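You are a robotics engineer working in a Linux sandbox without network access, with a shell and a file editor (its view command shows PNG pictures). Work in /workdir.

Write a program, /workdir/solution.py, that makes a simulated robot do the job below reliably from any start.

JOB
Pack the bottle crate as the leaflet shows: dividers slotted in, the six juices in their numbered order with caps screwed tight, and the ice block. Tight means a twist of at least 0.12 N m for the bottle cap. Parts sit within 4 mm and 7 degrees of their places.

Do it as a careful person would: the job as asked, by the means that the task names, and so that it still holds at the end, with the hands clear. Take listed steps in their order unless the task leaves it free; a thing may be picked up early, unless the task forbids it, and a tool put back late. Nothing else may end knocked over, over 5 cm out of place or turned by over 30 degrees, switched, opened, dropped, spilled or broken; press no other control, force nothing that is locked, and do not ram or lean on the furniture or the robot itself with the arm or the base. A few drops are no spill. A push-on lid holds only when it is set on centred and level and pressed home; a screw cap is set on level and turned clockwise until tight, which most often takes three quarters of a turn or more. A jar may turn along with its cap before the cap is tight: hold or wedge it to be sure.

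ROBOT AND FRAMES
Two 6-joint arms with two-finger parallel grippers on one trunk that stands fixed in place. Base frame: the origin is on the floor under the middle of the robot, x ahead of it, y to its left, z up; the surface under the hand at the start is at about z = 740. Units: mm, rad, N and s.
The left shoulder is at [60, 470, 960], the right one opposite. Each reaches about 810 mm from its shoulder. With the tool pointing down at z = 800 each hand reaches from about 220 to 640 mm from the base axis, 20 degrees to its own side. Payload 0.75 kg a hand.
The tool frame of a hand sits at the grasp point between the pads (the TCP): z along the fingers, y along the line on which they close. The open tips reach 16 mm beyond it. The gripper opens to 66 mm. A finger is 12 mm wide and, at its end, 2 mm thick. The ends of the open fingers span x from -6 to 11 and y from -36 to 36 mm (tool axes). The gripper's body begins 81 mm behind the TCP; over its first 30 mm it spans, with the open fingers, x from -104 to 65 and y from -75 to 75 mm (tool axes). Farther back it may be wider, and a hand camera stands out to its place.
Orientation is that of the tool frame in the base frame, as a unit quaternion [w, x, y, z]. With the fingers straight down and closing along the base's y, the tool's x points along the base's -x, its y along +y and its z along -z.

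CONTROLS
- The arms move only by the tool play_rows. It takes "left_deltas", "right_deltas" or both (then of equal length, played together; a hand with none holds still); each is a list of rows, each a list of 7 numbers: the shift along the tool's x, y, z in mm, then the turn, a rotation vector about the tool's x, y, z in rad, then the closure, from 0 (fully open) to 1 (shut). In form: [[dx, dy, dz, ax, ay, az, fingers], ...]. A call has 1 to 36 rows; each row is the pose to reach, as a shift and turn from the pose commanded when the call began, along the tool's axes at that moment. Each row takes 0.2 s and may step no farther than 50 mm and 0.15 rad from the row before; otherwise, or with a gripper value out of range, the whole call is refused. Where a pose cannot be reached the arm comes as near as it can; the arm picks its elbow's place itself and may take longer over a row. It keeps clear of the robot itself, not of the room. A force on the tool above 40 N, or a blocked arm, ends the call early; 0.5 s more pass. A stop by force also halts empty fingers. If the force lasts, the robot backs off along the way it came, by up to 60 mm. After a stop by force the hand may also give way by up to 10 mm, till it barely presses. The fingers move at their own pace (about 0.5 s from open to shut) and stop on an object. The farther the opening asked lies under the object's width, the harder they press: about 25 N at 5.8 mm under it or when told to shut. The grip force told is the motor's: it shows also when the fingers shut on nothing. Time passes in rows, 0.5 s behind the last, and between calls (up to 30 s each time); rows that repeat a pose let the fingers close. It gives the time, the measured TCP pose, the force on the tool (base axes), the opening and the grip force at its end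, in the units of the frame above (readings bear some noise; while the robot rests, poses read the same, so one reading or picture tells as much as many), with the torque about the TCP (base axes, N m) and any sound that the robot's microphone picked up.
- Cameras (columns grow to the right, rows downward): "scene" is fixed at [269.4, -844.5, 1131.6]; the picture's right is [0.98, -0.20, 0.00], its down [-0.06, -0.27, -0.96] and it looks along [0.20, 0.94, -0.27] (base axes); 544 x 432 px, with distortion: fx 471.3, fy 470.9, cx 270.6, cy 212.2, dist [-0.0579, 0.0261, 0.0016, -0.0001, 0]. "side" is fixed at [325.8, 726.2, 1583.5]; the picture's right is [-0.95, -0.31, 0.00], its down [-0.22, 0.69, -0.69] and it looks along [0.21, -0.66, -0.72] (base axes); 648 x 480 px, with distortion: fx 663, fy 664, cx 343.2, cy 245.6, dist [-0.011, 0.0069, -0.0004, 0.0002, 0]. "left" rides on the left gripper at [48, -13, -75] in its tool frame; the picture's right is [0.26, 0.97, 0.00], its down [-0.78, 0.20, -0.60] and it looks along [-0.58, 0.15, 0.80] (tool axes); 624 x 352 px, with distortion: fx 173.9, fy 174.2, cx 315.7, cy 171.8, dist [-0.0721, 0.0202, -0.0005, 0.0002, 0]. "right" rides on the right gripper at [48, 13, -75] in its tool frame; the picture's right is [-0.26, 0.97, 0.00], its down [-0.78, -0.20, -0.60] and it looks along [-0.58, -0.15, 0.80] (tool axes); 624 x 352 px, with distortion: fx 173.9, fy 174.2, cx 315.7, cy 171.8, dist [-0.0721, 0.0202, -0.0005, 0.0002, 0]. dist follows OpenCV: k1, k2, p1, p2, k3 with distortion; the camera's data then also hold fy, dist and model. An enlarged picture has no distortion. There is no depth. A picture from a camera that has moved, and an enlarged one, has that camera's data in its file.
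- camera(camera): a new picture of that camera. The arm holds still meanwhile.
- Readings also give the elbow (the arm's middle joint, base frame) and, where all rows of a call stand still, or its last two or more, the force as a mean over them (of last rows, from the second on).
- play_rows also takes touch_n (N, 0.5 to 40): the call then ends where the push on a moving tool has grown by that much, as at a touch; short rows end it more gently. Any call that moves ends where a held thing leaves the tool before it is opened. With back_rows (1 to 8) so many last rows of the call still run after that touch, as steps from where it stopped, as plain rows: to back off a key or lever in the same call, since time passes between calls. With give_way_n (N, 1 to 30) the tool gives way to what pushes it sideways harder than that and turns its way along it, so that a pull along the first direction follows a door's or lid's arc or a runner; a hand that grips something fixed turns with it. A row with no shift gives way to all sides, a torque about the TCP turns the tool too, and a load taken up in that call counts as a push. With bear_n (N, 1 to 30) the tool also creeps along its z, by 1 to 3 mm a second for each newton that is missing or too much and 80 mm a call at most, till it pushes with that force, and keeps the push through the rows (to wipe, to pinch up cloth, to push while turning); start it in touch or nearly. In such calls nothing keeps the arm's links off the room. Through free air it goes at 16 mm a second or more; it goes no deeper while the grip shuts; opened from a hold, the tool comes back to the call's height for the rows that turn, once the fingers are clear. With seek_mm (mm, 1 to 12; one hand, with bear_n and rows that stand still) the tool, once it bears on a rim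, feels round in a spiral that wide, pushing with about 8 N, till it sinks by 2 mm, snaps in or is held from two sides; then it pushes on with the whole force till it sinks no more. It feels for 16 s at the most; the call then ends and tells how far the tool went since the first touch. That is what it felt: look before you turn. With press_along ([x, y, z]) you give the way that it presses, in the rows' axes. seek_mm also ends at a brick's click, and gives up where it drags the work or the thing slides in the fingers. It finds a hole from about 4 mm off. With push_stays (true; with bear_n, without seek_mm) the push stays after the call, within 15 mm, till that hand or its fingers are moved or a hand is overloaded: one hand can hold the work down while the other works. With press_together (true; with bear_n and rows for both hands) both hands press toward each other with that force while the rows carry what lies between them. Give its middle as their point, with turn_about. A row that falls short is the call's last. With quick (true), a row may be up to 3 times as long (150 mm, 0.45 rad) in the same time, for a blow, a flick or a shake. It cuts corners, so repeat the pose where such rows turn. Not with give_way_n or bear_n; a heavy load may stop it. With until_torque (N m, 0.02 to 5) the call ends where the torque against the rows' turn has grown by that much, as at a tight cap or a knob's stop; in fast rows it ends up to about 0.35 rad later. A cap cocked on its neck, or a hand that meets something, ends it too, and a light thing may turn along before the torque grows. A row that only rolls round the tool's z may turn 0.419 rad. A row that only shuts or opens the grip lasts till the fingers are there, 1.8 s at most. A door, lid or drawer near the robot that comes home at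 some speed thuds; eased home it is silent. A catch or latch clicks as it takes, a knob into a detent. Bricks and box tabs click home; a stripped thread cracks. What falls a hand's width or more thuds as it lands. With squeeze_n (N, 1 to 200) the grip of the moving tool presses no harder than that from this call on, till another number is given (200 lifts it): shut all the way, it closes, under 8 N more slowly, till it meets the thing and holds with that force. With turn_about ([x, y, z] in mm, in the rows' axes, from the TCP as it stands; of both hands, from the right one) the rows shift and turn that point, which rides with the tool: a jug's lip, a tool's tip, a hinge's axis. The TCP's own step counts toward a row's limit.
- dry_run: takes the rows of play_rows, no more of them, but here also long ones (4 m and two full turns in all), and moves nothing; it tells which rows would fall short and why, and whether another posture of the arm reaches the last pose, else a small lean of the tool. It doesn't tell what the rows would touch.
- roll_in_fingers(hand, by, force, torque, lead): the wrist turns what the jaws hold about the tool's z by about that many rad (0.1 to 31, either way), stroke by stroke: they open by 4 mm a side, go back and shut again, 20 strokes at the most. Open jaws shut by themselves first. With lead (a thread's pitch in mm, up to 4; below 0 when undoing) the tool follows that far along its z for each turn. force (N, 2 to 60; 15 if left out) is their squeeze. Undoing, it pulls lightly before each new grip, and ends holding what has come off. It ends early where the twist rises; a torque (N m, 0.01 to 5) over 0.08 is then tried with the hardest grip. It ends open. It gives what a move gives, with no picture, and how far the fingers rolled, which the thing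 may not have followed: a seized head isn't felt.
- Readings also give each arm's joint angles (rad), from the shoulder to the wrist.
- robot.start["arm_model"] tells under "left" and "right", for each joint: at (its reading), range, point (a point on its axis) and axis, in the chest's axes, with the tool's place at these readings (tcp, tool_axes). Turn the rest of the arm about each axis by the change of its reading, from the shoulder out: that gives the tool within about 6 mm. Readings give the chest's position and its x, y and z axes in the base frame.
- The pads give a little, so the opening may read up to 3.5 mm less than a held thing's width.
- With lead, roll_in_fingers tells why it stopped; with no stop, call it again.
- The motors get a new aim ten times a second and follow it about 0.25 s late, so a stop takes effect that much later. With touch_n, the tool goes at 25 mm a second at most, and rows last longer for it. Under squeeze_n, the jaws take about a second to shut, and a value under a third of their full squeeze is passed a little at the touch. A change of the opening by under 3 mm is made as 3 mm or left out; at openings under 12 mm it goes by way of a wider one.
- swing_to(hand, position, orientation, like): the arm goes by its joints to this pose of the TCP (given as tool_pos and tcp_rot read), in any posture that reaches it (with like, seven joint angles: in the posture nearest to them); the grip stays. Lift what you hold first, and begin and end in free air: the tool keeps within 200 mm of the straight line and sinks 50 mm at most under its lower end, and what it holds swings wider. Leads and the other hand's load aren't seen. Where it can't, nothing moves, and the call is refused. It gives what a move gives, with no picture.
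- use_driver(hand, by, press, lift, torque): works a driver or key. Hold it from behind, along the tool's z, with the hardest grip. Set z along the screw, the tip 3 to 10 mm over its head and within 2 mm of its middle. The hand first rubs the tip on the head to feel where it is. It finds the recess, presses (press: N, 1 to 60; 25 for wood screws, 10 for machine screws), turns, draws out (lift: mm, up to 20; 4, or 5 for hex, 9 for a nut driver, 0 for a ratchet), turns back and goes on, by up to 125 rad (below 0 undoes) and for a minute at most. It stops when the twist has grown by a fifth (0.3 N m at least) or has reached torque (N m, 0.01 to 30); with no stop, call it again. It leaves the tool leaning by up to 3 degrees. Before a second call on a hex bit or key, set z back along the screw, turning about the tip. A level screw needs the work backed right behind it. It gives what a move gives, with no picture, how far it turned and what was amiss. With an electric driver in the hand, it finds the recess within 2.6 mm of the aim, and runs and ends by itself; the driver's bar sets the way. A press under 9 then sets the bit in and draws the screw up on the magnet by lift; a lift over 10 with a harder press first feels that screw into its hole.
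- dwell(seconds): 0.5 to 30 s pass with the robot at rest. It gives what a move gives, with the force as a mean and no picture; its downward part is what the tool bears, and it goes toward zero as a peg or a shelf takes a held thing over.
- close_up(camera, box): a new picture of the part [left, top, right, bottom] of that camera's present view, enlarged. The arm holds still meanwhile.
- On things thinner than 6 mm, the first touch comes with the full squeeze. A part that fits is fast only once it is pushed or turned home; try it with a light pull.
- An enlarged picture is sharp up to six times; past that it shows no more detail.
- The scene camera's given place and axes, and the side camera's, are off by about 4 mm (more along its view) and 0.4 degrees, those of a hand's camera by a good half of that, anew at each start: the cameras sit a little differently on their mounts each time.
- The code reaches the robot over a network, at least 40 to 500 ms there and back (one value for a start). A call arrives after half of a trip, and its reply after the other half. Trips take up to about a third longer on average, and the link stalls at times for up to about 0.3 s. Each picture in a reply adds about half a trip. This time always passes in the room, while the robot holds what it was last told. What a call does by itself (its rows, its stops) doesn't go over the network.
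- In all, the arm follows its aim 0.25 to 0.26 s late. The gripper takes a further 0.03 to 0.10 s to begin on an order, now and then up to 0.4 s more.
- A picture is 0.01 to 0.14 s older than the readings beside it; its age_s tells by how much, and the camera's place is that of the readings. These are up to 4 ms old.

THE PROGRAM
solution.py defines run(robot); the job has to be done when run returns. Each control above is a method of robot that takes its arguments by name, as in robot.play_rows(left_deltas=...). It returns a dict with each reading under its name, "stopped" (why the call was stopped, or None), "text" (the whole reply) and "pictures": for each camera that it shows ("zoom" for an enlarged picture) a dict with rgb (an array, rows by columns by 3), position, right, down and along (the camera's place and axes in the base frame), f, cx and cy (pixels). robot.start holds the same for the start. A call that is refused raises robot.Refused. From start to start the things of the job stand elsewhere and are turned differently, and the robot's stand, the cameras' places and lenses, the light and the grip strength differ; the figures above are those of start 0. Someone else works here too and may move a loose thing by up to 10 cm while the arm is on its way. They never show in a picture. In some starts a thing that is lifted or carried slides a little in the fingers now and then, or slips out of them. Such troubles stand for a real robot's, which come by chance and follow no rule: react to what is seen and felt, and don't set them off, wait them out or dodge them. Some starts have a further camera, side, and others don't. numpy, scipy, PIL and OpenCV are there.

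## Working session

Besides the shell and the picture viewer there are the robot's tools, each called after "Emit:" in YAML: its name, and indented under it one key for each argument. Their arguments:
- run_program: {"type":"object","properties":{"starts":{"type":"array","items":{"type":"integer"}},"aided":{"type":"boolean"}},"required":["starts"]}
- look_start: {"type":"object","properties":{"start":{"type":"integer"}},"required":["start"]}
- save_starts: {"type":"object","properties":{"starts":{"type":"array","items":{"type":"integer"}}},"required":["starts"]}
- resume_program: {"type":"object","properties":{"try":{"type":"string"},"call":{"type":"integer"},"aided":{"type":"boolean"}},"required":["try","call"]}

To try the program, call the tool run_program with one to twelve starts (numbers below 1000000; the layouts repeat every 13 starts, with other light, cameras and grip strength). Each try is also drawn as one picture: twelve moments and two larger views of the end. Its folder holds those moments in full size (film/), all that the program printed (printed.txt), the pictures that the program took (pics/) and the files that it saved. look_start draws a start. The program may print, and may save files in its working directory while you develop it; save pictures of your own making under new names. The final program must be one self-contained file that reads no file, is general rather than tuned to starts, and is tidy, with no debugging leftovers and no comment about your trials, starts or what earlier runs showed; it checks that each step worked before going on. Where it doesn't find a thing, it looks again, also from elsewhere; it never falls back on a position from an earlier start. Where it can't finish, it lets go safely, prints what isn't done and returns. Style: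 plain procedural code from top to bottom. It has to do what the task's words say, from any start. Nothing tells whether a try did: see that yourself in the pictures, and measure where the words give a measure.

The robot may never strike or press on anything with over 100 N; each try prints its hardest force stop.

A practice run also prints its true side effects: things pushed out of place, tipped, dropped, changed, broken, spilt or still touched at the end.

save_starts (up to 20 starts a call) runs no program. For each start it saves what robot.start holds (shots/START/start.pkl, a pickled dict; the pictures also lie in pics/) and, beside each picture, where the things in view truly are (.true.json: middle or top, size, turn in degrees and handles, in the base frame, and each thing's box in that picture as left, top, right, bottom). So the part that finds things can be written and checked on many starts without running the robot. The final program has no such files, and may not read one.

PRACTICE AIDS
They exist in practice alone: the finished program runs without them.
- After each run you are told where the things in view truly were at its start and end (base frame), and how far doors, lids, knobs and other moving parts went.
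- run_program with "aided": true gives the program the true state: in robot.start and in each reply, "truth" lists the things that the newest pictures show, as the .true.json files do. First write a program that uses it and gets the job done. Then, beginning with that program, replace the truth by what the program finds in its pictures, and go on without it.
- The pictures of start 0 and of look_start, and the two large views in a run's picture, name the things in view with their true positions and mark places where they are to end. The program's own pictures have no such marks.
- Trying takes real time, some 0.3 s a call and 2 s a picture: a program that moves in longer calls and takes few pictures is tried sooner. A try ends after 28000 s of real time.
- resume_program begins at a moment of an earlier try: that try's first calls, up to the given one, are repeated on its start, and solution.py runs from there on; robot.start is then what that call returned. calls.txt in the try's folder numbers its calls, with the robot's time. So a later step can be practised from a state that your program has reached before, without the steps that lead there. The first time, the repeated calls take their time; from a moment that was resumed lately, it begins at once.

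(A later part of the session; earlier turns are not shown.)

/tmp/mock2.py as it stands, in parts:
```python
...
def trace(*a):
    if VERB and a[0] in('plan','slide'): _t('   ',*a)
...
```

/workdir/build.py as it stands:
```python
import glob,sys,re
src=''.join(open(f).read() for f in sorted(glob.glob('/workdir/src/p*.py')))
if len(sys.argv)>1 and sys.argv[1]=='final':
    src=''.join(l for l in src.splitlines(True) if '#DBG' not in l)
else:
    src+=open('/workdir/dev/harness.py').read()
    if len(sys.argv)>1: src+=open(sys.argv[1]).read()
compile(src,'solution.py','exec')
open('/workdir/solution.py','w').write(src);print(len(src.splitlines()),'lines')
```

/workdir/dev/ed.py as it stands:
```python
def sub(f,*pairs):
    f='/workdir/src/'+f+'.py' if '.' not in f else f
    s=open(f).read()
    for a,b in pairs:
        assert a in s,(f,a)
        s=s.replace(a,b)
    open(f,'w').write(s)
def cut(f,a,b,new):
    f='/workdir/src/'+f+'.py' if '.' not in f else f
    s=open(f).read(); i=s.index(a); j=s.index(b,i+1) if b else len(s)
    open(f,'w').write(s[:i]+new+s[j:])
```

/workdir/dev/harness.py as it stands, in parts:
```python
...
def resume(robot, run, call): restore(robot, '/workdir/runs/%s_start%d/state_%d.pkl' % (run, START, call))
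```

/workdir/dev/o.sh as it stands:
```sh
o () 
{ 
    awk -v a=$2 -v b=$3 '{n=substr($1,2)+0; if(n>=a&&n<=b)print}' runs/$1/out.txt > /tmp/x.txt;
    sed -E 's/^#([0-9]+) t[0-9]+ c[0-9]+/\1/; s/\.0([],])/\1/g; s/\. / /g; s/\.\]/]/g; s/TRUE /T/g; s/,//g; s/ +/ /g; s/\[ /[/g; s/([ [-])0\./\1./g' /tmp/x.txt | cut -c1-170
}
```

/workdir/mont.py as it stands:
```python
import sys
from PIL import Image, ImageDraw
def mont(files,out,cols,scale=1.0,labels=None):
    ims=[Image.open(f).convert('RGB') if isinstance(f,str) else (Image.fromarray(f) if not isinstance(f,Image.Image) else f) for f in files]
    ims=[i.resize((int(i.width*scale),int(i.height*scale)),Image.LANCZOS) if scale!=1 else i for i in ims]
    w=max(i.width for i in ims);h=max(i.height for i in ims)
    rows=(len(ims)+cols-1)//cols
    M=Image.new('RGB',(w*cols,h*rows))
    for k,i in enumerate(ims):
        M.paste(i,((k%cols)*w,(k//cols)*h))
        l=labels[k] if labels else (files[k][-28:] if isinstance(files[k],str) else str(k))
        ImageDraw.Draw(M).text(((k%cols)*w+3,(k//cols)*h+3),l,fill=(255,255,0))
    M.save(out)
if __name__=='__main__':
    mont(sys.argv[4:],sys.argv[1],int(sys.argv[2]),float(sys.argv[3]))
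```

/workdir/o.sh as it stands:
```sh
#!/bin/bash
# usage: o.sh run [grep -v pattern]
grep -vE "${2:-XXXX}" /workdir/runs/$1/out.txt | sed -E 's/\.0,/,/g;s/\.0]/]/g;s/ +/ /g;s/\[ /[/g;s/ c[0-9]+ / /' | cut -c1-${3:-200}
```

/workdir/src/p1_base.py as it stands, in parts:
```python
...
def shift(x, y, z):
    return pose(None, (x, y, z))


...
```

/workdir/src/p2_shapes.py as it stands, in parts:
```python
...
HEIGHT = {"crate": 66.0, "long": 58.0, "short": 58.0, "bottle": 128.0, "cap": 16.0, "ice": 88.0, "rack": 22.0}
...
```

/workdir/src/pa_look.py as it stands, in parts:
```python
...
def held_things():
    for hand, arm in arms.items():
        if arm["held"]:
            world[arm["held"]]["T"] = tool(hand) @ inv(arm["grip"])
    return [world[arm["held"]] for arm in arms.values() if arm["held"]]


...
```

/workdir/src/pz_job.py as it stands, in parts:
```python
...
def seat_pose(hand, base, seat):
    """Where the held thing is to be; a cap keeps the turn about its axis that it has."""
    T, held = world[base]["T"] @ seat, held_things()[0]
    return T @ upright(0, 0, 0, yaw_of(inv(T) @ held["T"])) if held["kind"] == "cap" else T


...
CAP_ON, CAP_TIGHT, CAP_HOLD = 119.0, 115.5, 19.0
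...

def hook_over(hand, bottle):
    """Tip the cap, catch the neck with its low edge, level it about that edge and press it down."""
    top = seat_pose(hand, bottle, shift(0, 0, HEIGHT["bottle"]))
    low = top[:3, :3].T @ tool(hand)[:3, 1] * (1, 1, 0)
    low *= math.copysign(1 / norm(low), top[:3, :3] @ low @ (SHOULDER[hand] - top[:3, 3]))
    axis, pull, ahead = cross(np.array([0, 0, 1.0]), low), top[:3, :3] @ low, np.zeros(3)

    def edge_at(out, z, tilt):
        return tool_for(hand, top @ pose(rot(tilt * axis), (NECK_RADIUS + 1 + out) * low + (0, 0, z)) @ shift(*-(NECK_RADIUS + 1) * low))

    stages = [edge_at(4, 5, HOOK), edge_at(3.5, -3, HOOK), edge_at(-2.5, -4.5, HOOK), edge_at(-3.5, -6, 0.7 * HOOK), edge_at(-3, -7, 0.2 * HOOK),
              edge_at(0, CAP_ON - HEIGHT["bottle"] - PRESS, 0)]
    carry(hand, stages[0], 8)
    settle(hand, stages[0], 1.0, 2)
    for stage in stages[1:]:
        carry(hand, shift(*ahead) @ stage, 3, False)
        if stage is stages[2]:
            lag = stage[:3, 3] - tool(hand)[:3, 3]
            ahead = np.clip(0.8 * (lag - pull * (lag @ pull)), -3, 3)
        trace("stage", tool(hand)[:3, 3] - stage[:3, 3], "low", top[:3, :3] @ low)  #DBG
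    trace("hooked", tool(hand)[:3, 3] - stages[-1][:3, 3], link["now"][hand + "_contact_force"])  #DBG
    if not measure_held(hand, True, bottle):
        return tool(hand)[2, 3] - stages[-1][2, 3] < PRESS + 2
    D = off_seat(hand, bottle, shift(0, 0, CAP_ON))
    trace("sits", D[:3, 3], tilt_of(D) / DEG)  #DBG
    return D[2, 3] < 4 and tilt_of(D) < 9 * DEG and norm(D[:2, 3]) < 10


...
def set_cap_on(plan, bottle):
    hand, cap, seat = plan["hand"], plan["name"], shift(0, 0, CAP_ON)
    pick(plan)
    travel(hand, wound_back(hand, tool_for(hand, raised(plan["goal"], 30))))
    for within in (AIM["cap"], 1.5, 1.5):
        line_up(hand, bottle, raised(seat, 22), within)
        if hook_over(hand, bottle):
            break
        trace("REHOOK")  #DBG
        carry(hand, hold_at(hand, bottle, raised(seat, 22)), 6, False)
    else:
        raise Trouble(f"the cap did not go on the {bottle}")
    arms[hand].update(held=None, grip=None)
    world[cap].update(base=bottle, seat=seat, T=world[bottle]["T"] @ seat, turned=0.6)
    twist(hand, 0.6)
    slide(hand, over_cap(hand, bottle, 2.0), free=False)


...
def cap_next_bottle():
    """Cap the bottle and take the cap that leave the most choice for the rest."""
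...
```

```bash
cd /workdir; cat > /tmp/e.py <<'EOF'
exec(open('dev/ed.py').read())
sub('pz_job',('''def hook_over(hand, bottle):
    """Tip the cap, catch the neck with its low edge, level it about that edge and press it down."""
    top = seat_pose(hand, bottle, shift(0, 0, HEIGHT["bottle"]))
''','''def hook_over(hand, bottle, aside):
    """Tip the cap, catch the neck with its low edge, level it about that edge and press it down; tells whether it sits."""
    top = shift(*aside, 0) @ seat_pose(hand, bottle, shift(0, 0, HEIGHT["bottle"]))
'''),('''    hand, cap, seat = plan["hand"], plan["name"], shift(0, 0, CAP_ON)
''','''    hand, cap, seat, aside = plan["hand"], plan["name"], shift(0, 0, CAP_ON), np.zeros(2)
'''),('''        if hook_over(hand, bottle):
            break
        trace("REHOOK")  #DBG
''','''        if hook_over(hand, bottle, aside):
            break
        aside -= np.clip(0.7 * (held_things()[0]["T"] - seat_pose(hand, bottle, seat))[:2, 3], -3, 3)
        trace("REHOOK", aside)  #DBG
'''))
EOF
python3 /tmp/e.py; grep CHECKPOINT runs/051_start72/out.txt; ls dev/t*.py | tail -3; tail -20 $(ls -t dev/t*.py | head -1)
```

```text
#43 t93 c32 CHECKPOINT survey
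#188 t337 c71 CHECKPOINT long
#232 t396 c81 CHECKPOINT short b
#267 t449 c91 CHECKPOINT short a
#313 t516 c106 CHECKPOINT bottle 1
#369 t585 c128 CHECKPOINT bottle 2
#423 t649 c144 CHECKPOINT bottle 3
#466 t711 c162 CHECKPOINT bottle 4
#505 t769 c175 CHECKPOINT bottle 5
#561 t854 c196 CHECKPOINT bottle 6
#617 t942 c208 CHECKPOINT cap 6
#669 t1026 c223 CHECKPOINT setback
#693 t1062 c234 CHECKPOINT recovered
#746 t1146 c244 CHECKPOINT cap 3
#805 t1234 c256 CHECKPOINT cap 1
#860 t1320 c270 CHECKPOINT cap 5
#918 t1403 c282 CHECKPOINT cap 4
#991 t1524 c295 CHECKPOINT cap 2
#1045 t1619 c314 CHECKPOINT ice
dev/t7.py
dev/t8.py
dev/t9.py
START=int(_os.getcwd().split('_start')[1])
def dev_run(robot):
    restore(robot,'/workdir/runs/047_start54/state_579.pkl')
    hand=min(SIDE,key=lambda h:tool(h)[2,3])
    arms[hand].update(aim=forward(hand,joints(hand)-arms[hand]['offset']),closure=1.0)
    r0=roll_of(hand)
    def tell(tag):
        L=robot.close_up(camera=hand,box=[150,60,480,250])['truth']; L=L['things'] if isinstance(L,dict) else L
        p=tool(hand)[:3,3]
        near=lambda nm:min((t for t in L if t['name']==nm),key=lambda t:norm((p-t['centre'])[:2]),default=dict(centre=0,yaw=0,tilt=0))
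        print(tag,'roll %.1f'%((roll_of(hand)-r0)/DEG),'M',link['now'][hand+'_moment'][2],*[(t['centre'],t['yaw'],t['tilt']) for t in (near('bottle cap'),near('juice bottle'))],near('bottle crate')['yaw'])
    tell('tight')
    for a in (-0.21,-0.13,0.29,-0.21,-0.08,0.29,-0.05,-0.05,-0.05,-0.05,-0.05,-0.05,-0.05,-0.05):
        tell('%.2f %.2f'%(a,twist(hand,a)))
```

```bash
cd /workdir; cat > dev/ta.py <<'EOF'
def dev_run(robot):
    resume(robot,'051',617)
    cap_next_bottle()
EOF
python3 build.py dev/ta.py
```

```text
2638 lines
```

Emit:
resume_program:
  try: "051_start72"
  call: 617
  aided: true

```text
start 72: the program ran to its end; ended at 1080 s after 100 calls; force stops 0; side effects: none; picture: runs/052_start72/film.png
truly, at the start (base frame, mm): bottle crate middle [530.0, 160.0, 773.0], turned -90.0 degrees; long divider middle [649.0, -65.0, 775.0], turned -64.0 degrees; short divider middle [584.0, -97.0, 775.0], turned -64.0 degrees; short divider middle [617.0, -81.0, 775.0], turned -64.0 degrees; ice block middle [675.0, 262.0, 784.0], turned 79.0 degrees; juice bottle middle [536.0, 340.0, 804.0], turned -28.0 degrees; juice bottle middle [532.0, 437.0, 804.0], turned 145.0 degrees; juice bottle middle [349.0, 129.0, 804.0], turned 120.0 degrees; juice bottle middle [330.0, 439.0, 804.0], turned 62.0 degrees; juice bottle middle [639.0, 106.0, 804.0], turned -67.0 degrees; juice bottle middle [353.0, 261.0, 804.0], turned 22.0 degrees; bottle cap middle [466.0, 14.0, 748.0], turned 22.0 degrees; bottle cap middle [370.0, -206.0, 748.0], turned -102.0 degrees; bottle cap middle [655.0, -231.0, 748.0], turned 61.0 degrees; bottle cap middle [421.0, 171.0, 748.0], turned -168.0 degrees; bottle cap middle [372.0, 62.0, 748.0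], turned 84.0 degrees
truly, at the end (base frame, mm): bottle crate middle [311.0, 2.0, 773.0], turned -90.0 degrees; long divider middle [311.0, 18.0, 775.0], turned -90.0 degrees; short divider middle [311.0, -10.0, 775.0], turned -180.0 degrees; short divider middle [311.0, 46.0, 775.0], turned -180.0 degrees; ice block middle [675.0, 262.0, 784.0], turned 79.0 degrees; juice bottle middle [282.0, 73.0, 810.0], turned -88.0 degrees; juice bottle middle [284.0, 19.0, 810.0], turned 90.0 degrees; juice bottle middle [284.0, -36.0, 810.0], turned 88.0 degrees; juice bottle middle [337.0, 74.0, 810.0], turned 3.0 degrees; juice bottle middle [338.0, 17.0, 810.0], turned 1.0 degrees; juice bottle middle [340.0, -39.0, 810.0], turned 0.0 degrees; bottle cap middle [453.0, -141.0, 748.0], turned 22.0 degrees; bottle cap middle [370.0, -206.0, 748.0], turned -102.0 degrees; bottle cap middle [655.0, -231.0, 748.0], turned 61.0 degrees; bottle cap middle [282.0, 73.0, 869.0], turned -130.0 degrees; bottle cap middle [340.0, -39.0, 869.0], turned -133.0 degrees
```

```bash
cd /workdir; . dev/o.sh; o 052_start72 620 720 | grep -vE "watch|own" | cut -c1-200
```

```text
623 at grip cap 5 [.4 0 .4] [.1 .1 .1]
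624 shut cap 5 31.90 32.80
629 refind crate left <307.5 1.8 741.2 y-89.3 t0.1> .90 59 moved [1.2 0 1.2] T[310 3 773] y-90.0 t0 err [-2.5 -1.2 1.2] .7
630 held cap 5 [.86 .7] 2 in hand [-.2 .2 .8] [0 0 0] T[280 70 901] y-48.0 t0 err [-3.1 .8 1 ] -12.5 T[282 76 810] y-94.0 t0 err [-2.7 -0 1.4] .4
630 line up [-1.1 4.2 5.8] [.5 .7 0 ]
633 held cap 5 [.81 .57] 2 in hand [-.2 -.1 .3] [0 0 0] T[282 73 896] y-48.0 t1 err [-3 .9 .2] -12.4 T[282 76 810] y-94.0 t0 err [-3.8 -2.8 1.6] -1.6
633 line up [.6 .1 -.1] [-.8 -.9 -0 ]
637 stage [-1.1 -.5 -.7] low [-1 -0 0]
638 stage [-1.7 -2.9 .9] low [-1 -0 0]
639 stage [-3 -.8 2.4] low [-1 -0 0]
640 stage [-2.4 -.7 5.7] low [-1 -0 0]
641 stage [1.1 -2.3 10.2] low [-1 -0 0]
641 hooked [1.1 -2.3 10.2] [-3.3 4.9 13]
643 refind crate left <307.4 .6 741.1 y-89.2 t0.0> .89 56 moved [-0 0 1.1] T[310 3 773] y-90.0 t0 err [-2.6 -2.4 1.1] .8
644 held cap 5 [.7 .57] 2 in hand [.5 0 -.9] [0 -0 -0] T[283 69 881] y-47.0 t4 err [-3.4 .3 1.3] -13.3 T[284 75 810] y-94.0 t1 err [-4.9 -2 1.9] .9
644 sits [-1.8 1.5 7.4] 2.56
644 REHOOK [.2 1.7]
647 held cap 5 [.7 .61] 2 in hand [.2 -.3 .4] [-1.9 -3.1 -0 ] T[285 71 896] y-46.0 t7 err [-3.2 1.4 .3] -14.2 T[283 75 810] y-94.0 t0 err [-3.8 -1.9 1.8] .8
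647 line up [.1 -1.1 -.5] [-.2 -4.7 -0 ]
650 held cap 5 [.66 .56] 2 in hand [-.2 .3 .4] [0 -0 0] T[283 71 896] y-46.0 t2 err [-3.4 1.4 .6] -13.8 T[283 75 810] y-94.0 t0 err [-5 -3.9 1.9] -2.3
650 line up [.8 -.5 -.1] [-.4 -0 -0 ]
654 stage [-.3 .4 -1.3] low [-1 -0 0]
655 stage [-2.4 -1.6 0 ] low [-1 -0 0]
656 stage [-3 -1 2] low [-1 -0 0]
657 stage [-2.8 -1.6 4.7] low [-1 -0 0]
658 stage [.1 -2.6 9.5] low [-1 -0 0]
658 hooked [.1 -2.6 9.5] [-3.9 6.2 11.6]
660 refind crate left <307.4 .0 741.3 y-89.4 t0.1> .88 58 moved [-.2 -1 1.3] T[311 2 773] y-90.0 t0 err [-3.6 -2 1.3] .6
661 held cap 5 [.95 .59] 2 in hand [.9 .3 -.4] [3.2 -3.6 3.9] T[283 68 881] y-45.0 t5 err [-2.9 .6 .5] -18.5 T[284 74 810] y-94.0 t0 err [-5.2 -2.5 2.4] 2.3
661 sits [-2.3 .1 6 ] 3.79
661 REHOOK [-.5 3.1]
664 held cap 5 [.9 .76] 2 in hand [.3 .1 -.5] [-0 -0 -0] T[282 69 898] y-46.0 t3 err [-3.3 .9 .9] -17.7 T[284 75 810] y-94.0 t0 err [-3.6 .6 1.4] 3.3
664 line up [-3.2 3.8 1.8] [.1 -0 0 ]
668 held cap 5 [.9 .69] 2 in hand [-.2 -0 .4] [-0 -0 -0] T[285 75 895] y-45.0 t3 err [-3.6 .7 .6] -18.5 T[284 75 810] y-94.0 t0 err [-4.3 -1.4 1.9] 2.1
668 line up [1.2 -1.7 -1.2] [-.3 -.1 -0 ]
673 held cap 5 [.92 .66] 2 in hand [-0 -0 .1] [-0 -0 -0] T[285 73 896] y-45.0 t3 err [-4 1.2 1.2] -18.5 T[284 75 810] y-94.0 t0 err [-4.6 -1.6 2 ] 2.5
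673 line up [1.1 -1.7 -.1] [.3 .3 0 ]
676 held cap 5 [.88 .75] 2 in hand [.2 .1 -.4] [-0 -0 -0] T[284 71 897] y-45.0 t3 err [-3.9 .7 1.2] -18.4 T[284 75 810] y-94.0 t0 err [-3.9 .3 1.6] 3.1
676 line up [-2.2 1.4 1.3] [-.1 -.2 0 ]
683 stage [-.4 -1 -.3] low [-1 -0 0]
684 stage [-1.2 -1.9 .8] low [-1 -0 0]
685 stage [-1.9 .4 1.1] low [-1 -0 0]
686 stage [-1.1 .8 .3] low [-1 -0 0]
687 stage [2.1 .2 2.9] low [-1 -0 0]
687 hooked [2.1 .2 2.9] [-3.2 4.4 2.7]
688 refind crate left <307.3 2.9 741.5 y-89.5 t0.1> .88 50 moved [-0 1 1.5] T[311 2 773] y-90.0 t0 err [-3.7 .9 1.5] .5
689 held cap 5 [.91 .62] 2 in hand [-.5 .1 .9] [0 0 -0] T[286 77 873] y-45.0 t1 err [-4 1.3 .7] -18.7 T[284 76 810] y-93.0 t1 err [-4.7 -.1 2.1] 15.3
689 sits [1.8 -3.7 -1.6] .51
700 centred [-.2 .2 .6]
701 shut cap 5 31.20 32.80
708 tight 8.20 [0 .03 .05 .07 .04 .02 .08 .05 .03 .12 .24 .31] z 880.72 [-3 4.7 .2]
712 straighten [.19 -.02 .01]
717 capped bottle 1 2 114.90 .93 .77 T[282 73 869] y-130.0 t0 err [-3.4 1.2 1.8] 41.2 T[282 73 810] y-88.0 t0 err [-3.1 1 1.9] -.5 T[311 2 773] y-90.0 t0 err [-3.4 .5 1.3
717 CHECKPOINT cap 5
717 END
```

```bash
cd /workdir; ls runs/052_start72 | grep -E "_(630|633|650|676)_"; python3 mont.py m.png 1 1.0 runs/052_start72/o*_633_fit*.jpg runs/052_start72/o*_676_fit*.jpg
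```

```text
o003_630_fitcap5.jpg
o004_633_fitcap5.jpg
o008_650_fitcap5.jpg
o014_676_fitcap5.jpg
```

View /workdir/m.png

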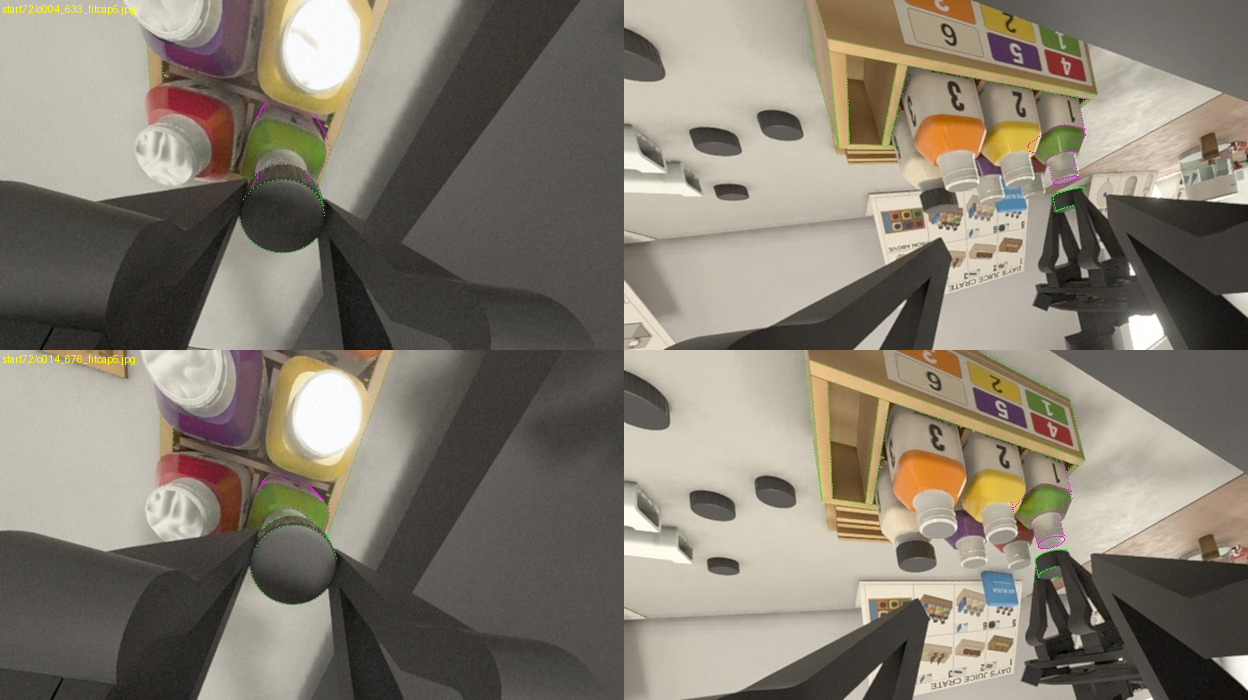

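```bash
cd /workdir; cat src/p1_base.py src/p2_shapes.py | grep -v '#DBG'
```

```text
"""Pack the juice crate: dividers, bottles, caps and ice block, in the leaflet's order.

Lengths are in mm, angles in rad, poses are 4 x 4 matrices in the base frame.
"""
import contextlib
import heapq
import itertools
import math

import cv2
import numpy as np
from scipy.spatial import cKDTree
from scipy.spatial.distance import cdist
from scipy.spatial.transform import Rotation

cv2.setNumThreads(1)


class Trouble(Exception):
    """A step did not work out."""


class NoRoom(Trouble):
    """No way was found to do a step; the hands are empty."""


# ---------------------------------------------------------------- geometry

PI = math.pi
DEG = PI / 180


def rot_y(a):
    c, s = math.cos(a), math.sin(a)
    return np.array([[c, 0, s], [0, 1, 0], [-s, 0, c]])


def rot_z(a):
    c, s = math.cos(a), math.sin(a)
    return np.array([[c, -s, 0], [s, c, 0], [0, 0, 1]])


def rot(vector):
    return cv2.Rodrigues(np.asarray(vector, float))[0]


def rotvec(R):
    v = np.array([R[2, 1] - R[1, 2], R[0, 2] - R[2, 0], R[1, 0] - R[0, 1]]) / 2
    s, c = math.sqrt(v @ v), (R[0, 0] + R[1, 1] + R[2, 2] - 1) / 2
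    if c < -0.9:
        return Rotation.from_matrix(R[:3, :3]).as_rotvec()
    return v if s < 1e-9 else v * (math.atan2(s, c) / s)


def pose(R=None, p=(0, 0, 0)):
    T = np.eye(4)
    T[:3, 3] = p
    if R is not None:
        T[:3, :3] = R
    return T


def shift(x, y, z):
    return pose(None, (x, y, z))


def upright(x, y, z, yaw=0.0):
    return pose(rot_z(yaw), (x, y, z))


def inv(T):
    return pose(T[:3, :3].T, -T[:3, :3].T @ T[:3, 3])


def apply(T, P):
    return np.dot(P, T[:3, :3].T) + T[:3, 3]


def nudge(T, step, pivot):
    """T turned by step[3:] about the pivot and shifted by step[:3]."""
    R = rot(step[3:])
    return pose(R, pivot + step[:3] - R @ pivot) @ T


def between(A, B, f):
    return pose(A[:3, :3] @ rot(f * rotvec(A[:3, :3].T @ B[:3, :3])), A[:3, 3] + f * (B[:3, 3] - A[:3, 3]))


def norm(v):
    return math.sqrt(np.dot(v, v))


def cross(a, b):
    return a[..., [1, 2, 0]] * b[..., [2, 0, 1]] - a[..., [2, 0, 1]] * b[..., [1, 2, 0]]


def wrap(a, period=2 * PI):
    return (a + period / 2) % period - period / 2


def yaw_of(T):
    return math.atan2(T[1, 0] - T[0, 1], T[0, 0] + T[1, 1])


def tilt_of(T):
    return math.acos(max(-1.0, min(1.0, T[2, 2])))


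def angle_between(A, B):
    return norm(rotvec(A[:3, :3].T @ B[:3, :3]))


def tool_at(p, heading=0.0, lean=0.0):
    """A tool that points down and leans its fingers toward the heading, its camera behind them."""
    return pose(rot_z(heading) @ rot_y(PI - lean), p)


# ---------------------------------------------------------------- the arms' kinematics

SIDE = {"left": 1.0, "right": -1.0}
OTHER = {"left": "right", "right": "left"}
SHOULDER = {hand: np.array([60.0, 470.0 * s, 960.0]) for hand, s in SIDE.items()}
UPPER, BEND, FORE, WRIST = 305.85, 0.19595, 300.0, 199.7
Q_LOW = np.array([-2.9, -1.7, 0.1, -2.6, 0.25, -2.9])
Q_HIGH = np.array([2.9, 1.19, 3.0, 2.6, 2.12, 2.9])
REACH = 599.0
OPENING = 66.0
TIP, PAD = 16.0, 10.0


def chain(hand, q):
    """Tool pose, elbow and wrist at the six joint angles."""
    s = -SIDE[hand]
    waist = rot_z(s * q[0])
    elbow = SHOULDER[hand] + waist @ rot_y(q[1] + BEND)[:, 2] * UPPER
    fore = waist @ rot_y(q[1] + q[2])
    wrist = elbow + fore[:, 2] * FORE
    R = fore @ rot_z(s * q[3]) @ rot_y(q[4]) @ rot_z(s * q[5])
    return pose(R, wrist + R[:, 2] * WRIST), elbow, wrist


def forward(hand, q):
    return chain(hand, q)[0]


def inverse(hand, T, reach=REACH):
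    """Joint angles for a tool pose, with the wrist bent downward; None if there are none."""
    s = -SIDE[hand]
    d = T[:3, 3] - T[:3, 2] * WRIST - SHOULDER[hand]
    out = math.hypot(d[0], d[1])
    span = math.hypot(out, d[2])
    if span > reach or (out < 140 and reach <= REACH):
        return None
    heading = math.atan2(d[1], d[0])
    bend = math.acos(min(1.0, (span ** 2 - UPPER ** 2 - FORE ** 2) / (2 * UPPER * FORE)))
    upper = math.atan2(out, d[2]) - math.atan2(FORE * math.sin(bend), UPPER + FORE * math.cos(bend))
    M = (rot_z(heading) @ rot_y(upper + bend)).T @ T[:3, :3]
    q = np.array([s * heading, upper - BEND, bend + BEND, s * math.atan2(M[1, 2], M[0, 2]),
                  math.acos(max(-1.0, min(1.0, M[2, 2]))), s * math.atan2(M[2, 1], -M[2, 0])])
    return q if reach > REACH or ((q > Q_LOW).all() and (q < Q_HIGH).all()) else None


# ---------------------------------------------------------------- the things' shapes
# Each thing's frame lies in the middle of its foot, z up. The crate has its ice
# compartment toward +x and its label toward -y.

TABLE = 740.0
PLATFORM = (185.0, 838.0)
FLOOR = 6.0
CELLS = {n + 1: (-72.0 + 56 * (n % 3), -28.0 + 56 * (n // 3)) for n in range(6)}
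SEATS = {"long": [upright(-16, 0, FLOOR)],
         "short": [upright(-44, 0, FLOOR, PI / 2), upright(12, 0, FLOOR, PI / 2)],
         "ice": [upright(85, 0, FLOOR, PI / 2)]}
RACK_SLOTS = {"short a": -36.0, "short b": 0.0, "long": 36.0}
HALF_LENGTH = {"long": 81.5, "short": 53.5, "ice": 50.0}
HEIGHT = {"crate": 66.0, "long": 58.0, "short": 58.0, "bottle": 128.0, "cap": 16.0, "ice": 88.0, "rack": 22.0}
CAP_RADIUS = 16.5
NECK_RADIUS = 13.3


def block(x0, x1, y0, y1, z0, z1):
    return [[x0, y0, z0], [x1, y1, z1]]


def centred(hx, hy, z0, z1):
    return block(-hx, hx, -hy, hy, z0, z1)


RAILS = [block(-50, 50, y + s * 5.5 - 3, y + s * 5.5 + 3, 6, 22) for y in RACK_SLOTS.values() for s in (-1, 1)]
SOLIDS = {kind: np.array(blocks, float) for kind, blocks in {
    "crate": [block(-106, 106, -62, -54, 0, 66), block(-106, 106, 54, 62, 0, 66), block(-106, -98, -62, 62, 0, 66),
              block(98, 106, -62, 62, 0, 66), block(66, 72, -62, 62, 0, 66), centred(106, 62, 0, FLOOR)],
    "rack": [centred(60.3, 53.2, 0, 6)] + RAILS,
    "long": [centred(81.5, 2, 0, 58)],
    "short": [centred(53.5, 2, 0, 58)],
    "ice": [centred(49, 10, 0, 87)],
    "bottle": [centred(23.3, 15, 0, 89), centred(15, 23.3, 0, 89), centred(20.3, 20.3, 0, 89), centred(15, 15, 88, 96),
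               centred(11.8, 5, 88, 128), centred(5, 11.8, 88, 128), centred(9, 9, 88, 128)],
    "cap": [centred(15, 6.3, 0, 16), centred(6.3, 15, 0, 16), centred(11.5, 11.5, 0, 16)],
}.items()}
EXTENT = {kind: norm(blocks[:, 1].max(0) - blocks[:, 0].min(0)) / 2 for kind, blocks in SOLIDS.items()}

# Slices of a finger: from z, to z, half width, inner face, outer face (beyond the half opening).
FINGER = [(8, 16, 7.5, 0, 5.5), (0, 8, 10, 0.8, 9), (-12, 0, 14, 1.6, 15), (-28, -12, 19.5, 2.8, 21),
          (-60, -28, 28, 4.4, 28), (-78, -60, 22, 7, 28)]
FINGER_X = 3.0
HAND_BODY = np.array([block(-25, 25, -75, 75, -100, -75), block(-112, 35, -24, 24, -140, -95), block(40, 64, -25, 25, -95, -70),
                      block(-34, 34, -34, 34, -230, -95)], float)


def finger_blocks(width):
    return np.array([block(FINGER_X - hx, FINGER_X + hx, *sorted((s * (width / 2 + a), s * (width / 2 + b))), z0, z1)
                     for z0, z1, hx, a, b in FINGER for s in (-1, 1)])


def segment(a, b, step=3.0):
    """Points along a straight edge, each followed by the edge's direction."""
    a, b = np.array(a, float), np.array(b, float)
    n = max(1, int(norm(b - a) / step))
    return np.hstack([a + (np.arange(n)[:, None] + 0.5) / n * (b - a), np.ones((n, 1)) * (b - a) / norm(b - a)])


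def finger_edges():
    """The outline of the open fingers as their own camera sees it."""
    parts = []
    for s in (-1, 1):
        far, near = np.array([-1.88, s * 33.26, TIP]), np.array([8.55, s * 33.26, TIP])
        far_edge, near_edge = np.array([-0.322, s * 0.08, -1]), np.array([0.193, s * 0.468, -1])
        parts += [segment(far + 3 * far_edge, far + 22 * far_edge, 0.7), segment(near + near_edge, near + 22 * near_edge, 0.7),
                  segment(0.85 * far + 0.15 * near, 0.1 * far + 0.9 * near, 0.4)]
    return np.vstack(parts)


def outline(half, radius, z, step=2.5):
    """Points round a level square with rounded corners (a circle if half == radius)."""
    core, parts = half - radius, []
    n = max(2, int(radius * PI / 2 / step))
    for k in range(4):
        a = (np.arange(n) + 0.5) / n * PI / 2
        arc = np.c_[core + radius * np.cos(a), core + radius * np.sin(a), np.full(n, z), -np.sin(a), np.cos(a), np.zeros(n)]
        part = np.vstack([arc, segment((half, -core, z), (half, core, z), step)]) if core else arc
        parts.append((part.reshape(-1, 3) @ rot_z(k * PI / 2).T).reshape(-1, 6))
    return np.vstack(parts)


def facing(edge, eye, rise=0.0):
    """The part of an outline whose wall, sloping inward by rise, is turned to the eye."""
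    normal = np.c_[edge[:, 4], -edge[:, 3], np.full(len(edge), rise)]
    sight = eye - edge[:, :3]
    return edge[(normal * sight).sum(1) > 0.06 * np.linalg.norm(sight, axis=1)]


def rounded_silhouette(a, b, radius, eye, outward=(), step=2.5):
    """Where the eye's rays graze a cylinder from a to b, on the side given by the outward directions."""
    a, b = np.array(a, float), np.array(b, float)
    axis = (b - a) / norm(b - a)
    to_eye = eye - a - axis * ((eye - a) @ axis)
    if norm(to_eye) < 1.05 * radius:
        return []
    u, c = to_eye / norm(to_eye), radius / norm(to_eye)
    normals = [c * u + s * math.sqrt(1 - c * c) * cross(axis, u) for s in (-1, 1)]
    return [segment(a + radius * n, b + radius * n, step) for n in normals if all(n @ o >= 0 for o in outward)]


def box_edges(lo, hi, step=3.0, margin=2.0):
    parts = []
    for i in range(3):
        if hi[i] - lo[i] > 3 * margin:
            for u in (lo, hi):
                for v in (lo, hi):
                    a = np.zeros(3)
                    a[(i + 1) % 3], a[(i + 2) % 3] = u[(i + 1) % 3], v[(i + 2) % 3]
                    parts.append(segment(a + np.eye(3)[i] * (lo[i] + margin), a + np.eye(3)[i] * (hi[i] - margin), step))
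    return parts


def plate_edges(kind):
    h, parts = HALF_LENGTH[kind], []
    slots, z0, z1 = ((-28, 28), 30, 54) if kind == "long" else ((0,), 4, 28)
    stops = [-h] + list(slots) + [h]
    broken = [(a + 5, b - 5) for a, b in zip(stops, stops[1:])]
    for y in (-2, 2):
        parts += [segment((a, y, 58), (b, y, 58)) for a, b in (broken if kind == "long" else [(4 - h, h - 4)])]
        parts += [segment((a, y, 0), (b, y, 0)) for a, b in (broken if kind == "short" else [(4 - h, h - 4)])]
        parts += [segment((x, y, 4), (x, y, 54), 2.0) for x in (-h, h)]
    return parts


def crate_edges():
    parts = box_edges((-106, -62, 0), (106, 62, 66))
    parts += [segment((-96, y, 66), (96, y, 66)) for y in (-54, 54)]
    return parts + [segment((x, -52, 66), (x, 52, 66)) for x in (-98, 66, 72, 98)]


def rack_edges():
    parts = box_edges((-60.3, -53.2, 0), (60.3, 53.2, 6))
    return parts + [segment((lo[0] + 2, y, 22), (hi[0] - 2, y, 22), 5.0) for lo, hi in RAILS for y in (lo[1], hi[1])]


SHARP_EDGES = {"crate": np.vstack(crate_edges()), "rack": np.vstack(rack_edges()),
               "long": np.vstack(plate_edges("long")), "short": np.vstack(plate_edges("short"))}
BODY_CORNER = 10.0
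BOTTLE_RINGS = [(outline(23.4, BODY_CORNER, 1.0), 0.0), (outline(24.1, BODY_CORNER, 47.6), 0.0), (outline(24.1, BODY_CORNER, 85.7), 0.0),
                (outline(15.3, 15.3, 104.3), 0.5)]
SHOULDER_RING, NECK_TOP = outline(23.4, BODY_CORNER, 90.0), outline(12.9, 12.9, 127.8, 1.5)
CAP_TOP, CAP_FOOT = outline(16.4, 16.4, 15.7, 1.5), outline(16.5, 16.5, 0.2, 1.5)
ICE_ROUND = 5.0


def edges_of(kind, eye):
    """Edge points of a thing as seen from the eye, both in the thing's frame."""
    if kind in SHARP_EDGES:
        return SHARP_EDGES[kind]
    if kind == "cap":
        return np.vstack([CAP_TOP, facing(CAP_FOOT, eye)] + rounded_silhouette((0, 0, 1), (0, 0, 15), CAP_RADIUS, eye, (), 1.5))
    if kind == "bottle":
        parts = [NECK_TOP, facing(SHOULDER_RING * (1, 1, 1, -1, -1, 1), eye, 0.0)] + [facing(ring, eye, rise) for ring, rise in BOTTLE_RINGS]
        parts += rounded_silhouette((0, 0, 108), (0, 0, 126), NECK_RADIUS, eye)
        c = 23.5 - BODY_CORNER
        for x in (-1, 1):
            for y in (-1, 1):
                parts += rounded_silhouette((c * x, c * y, 5), (c * x, c * y, 88), BODY_CORNER, eye, ((x, 0, 0), (0, y, 0)))
        return np.vstack(parts)
    half, middle, axes, parts = np.array([50, 10.5, 44]) - ICE_ROUND, np.array([0, 0, 44]), np.eye(3), []
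    for i in range(3):
        for s in (-1, 1):
            for t in (-1, 1):
                u, v = s * axes[(i + 1) % 3], t * axes[(i + 2) % 3]
                a = middle + (u + v) * half
                parts += rounded_silhouette(a - axes[i] * half, a + axes[i] * half, ICE_ROUND, eye, (u, v), 2.0)
    return np.vstack(parts)
```

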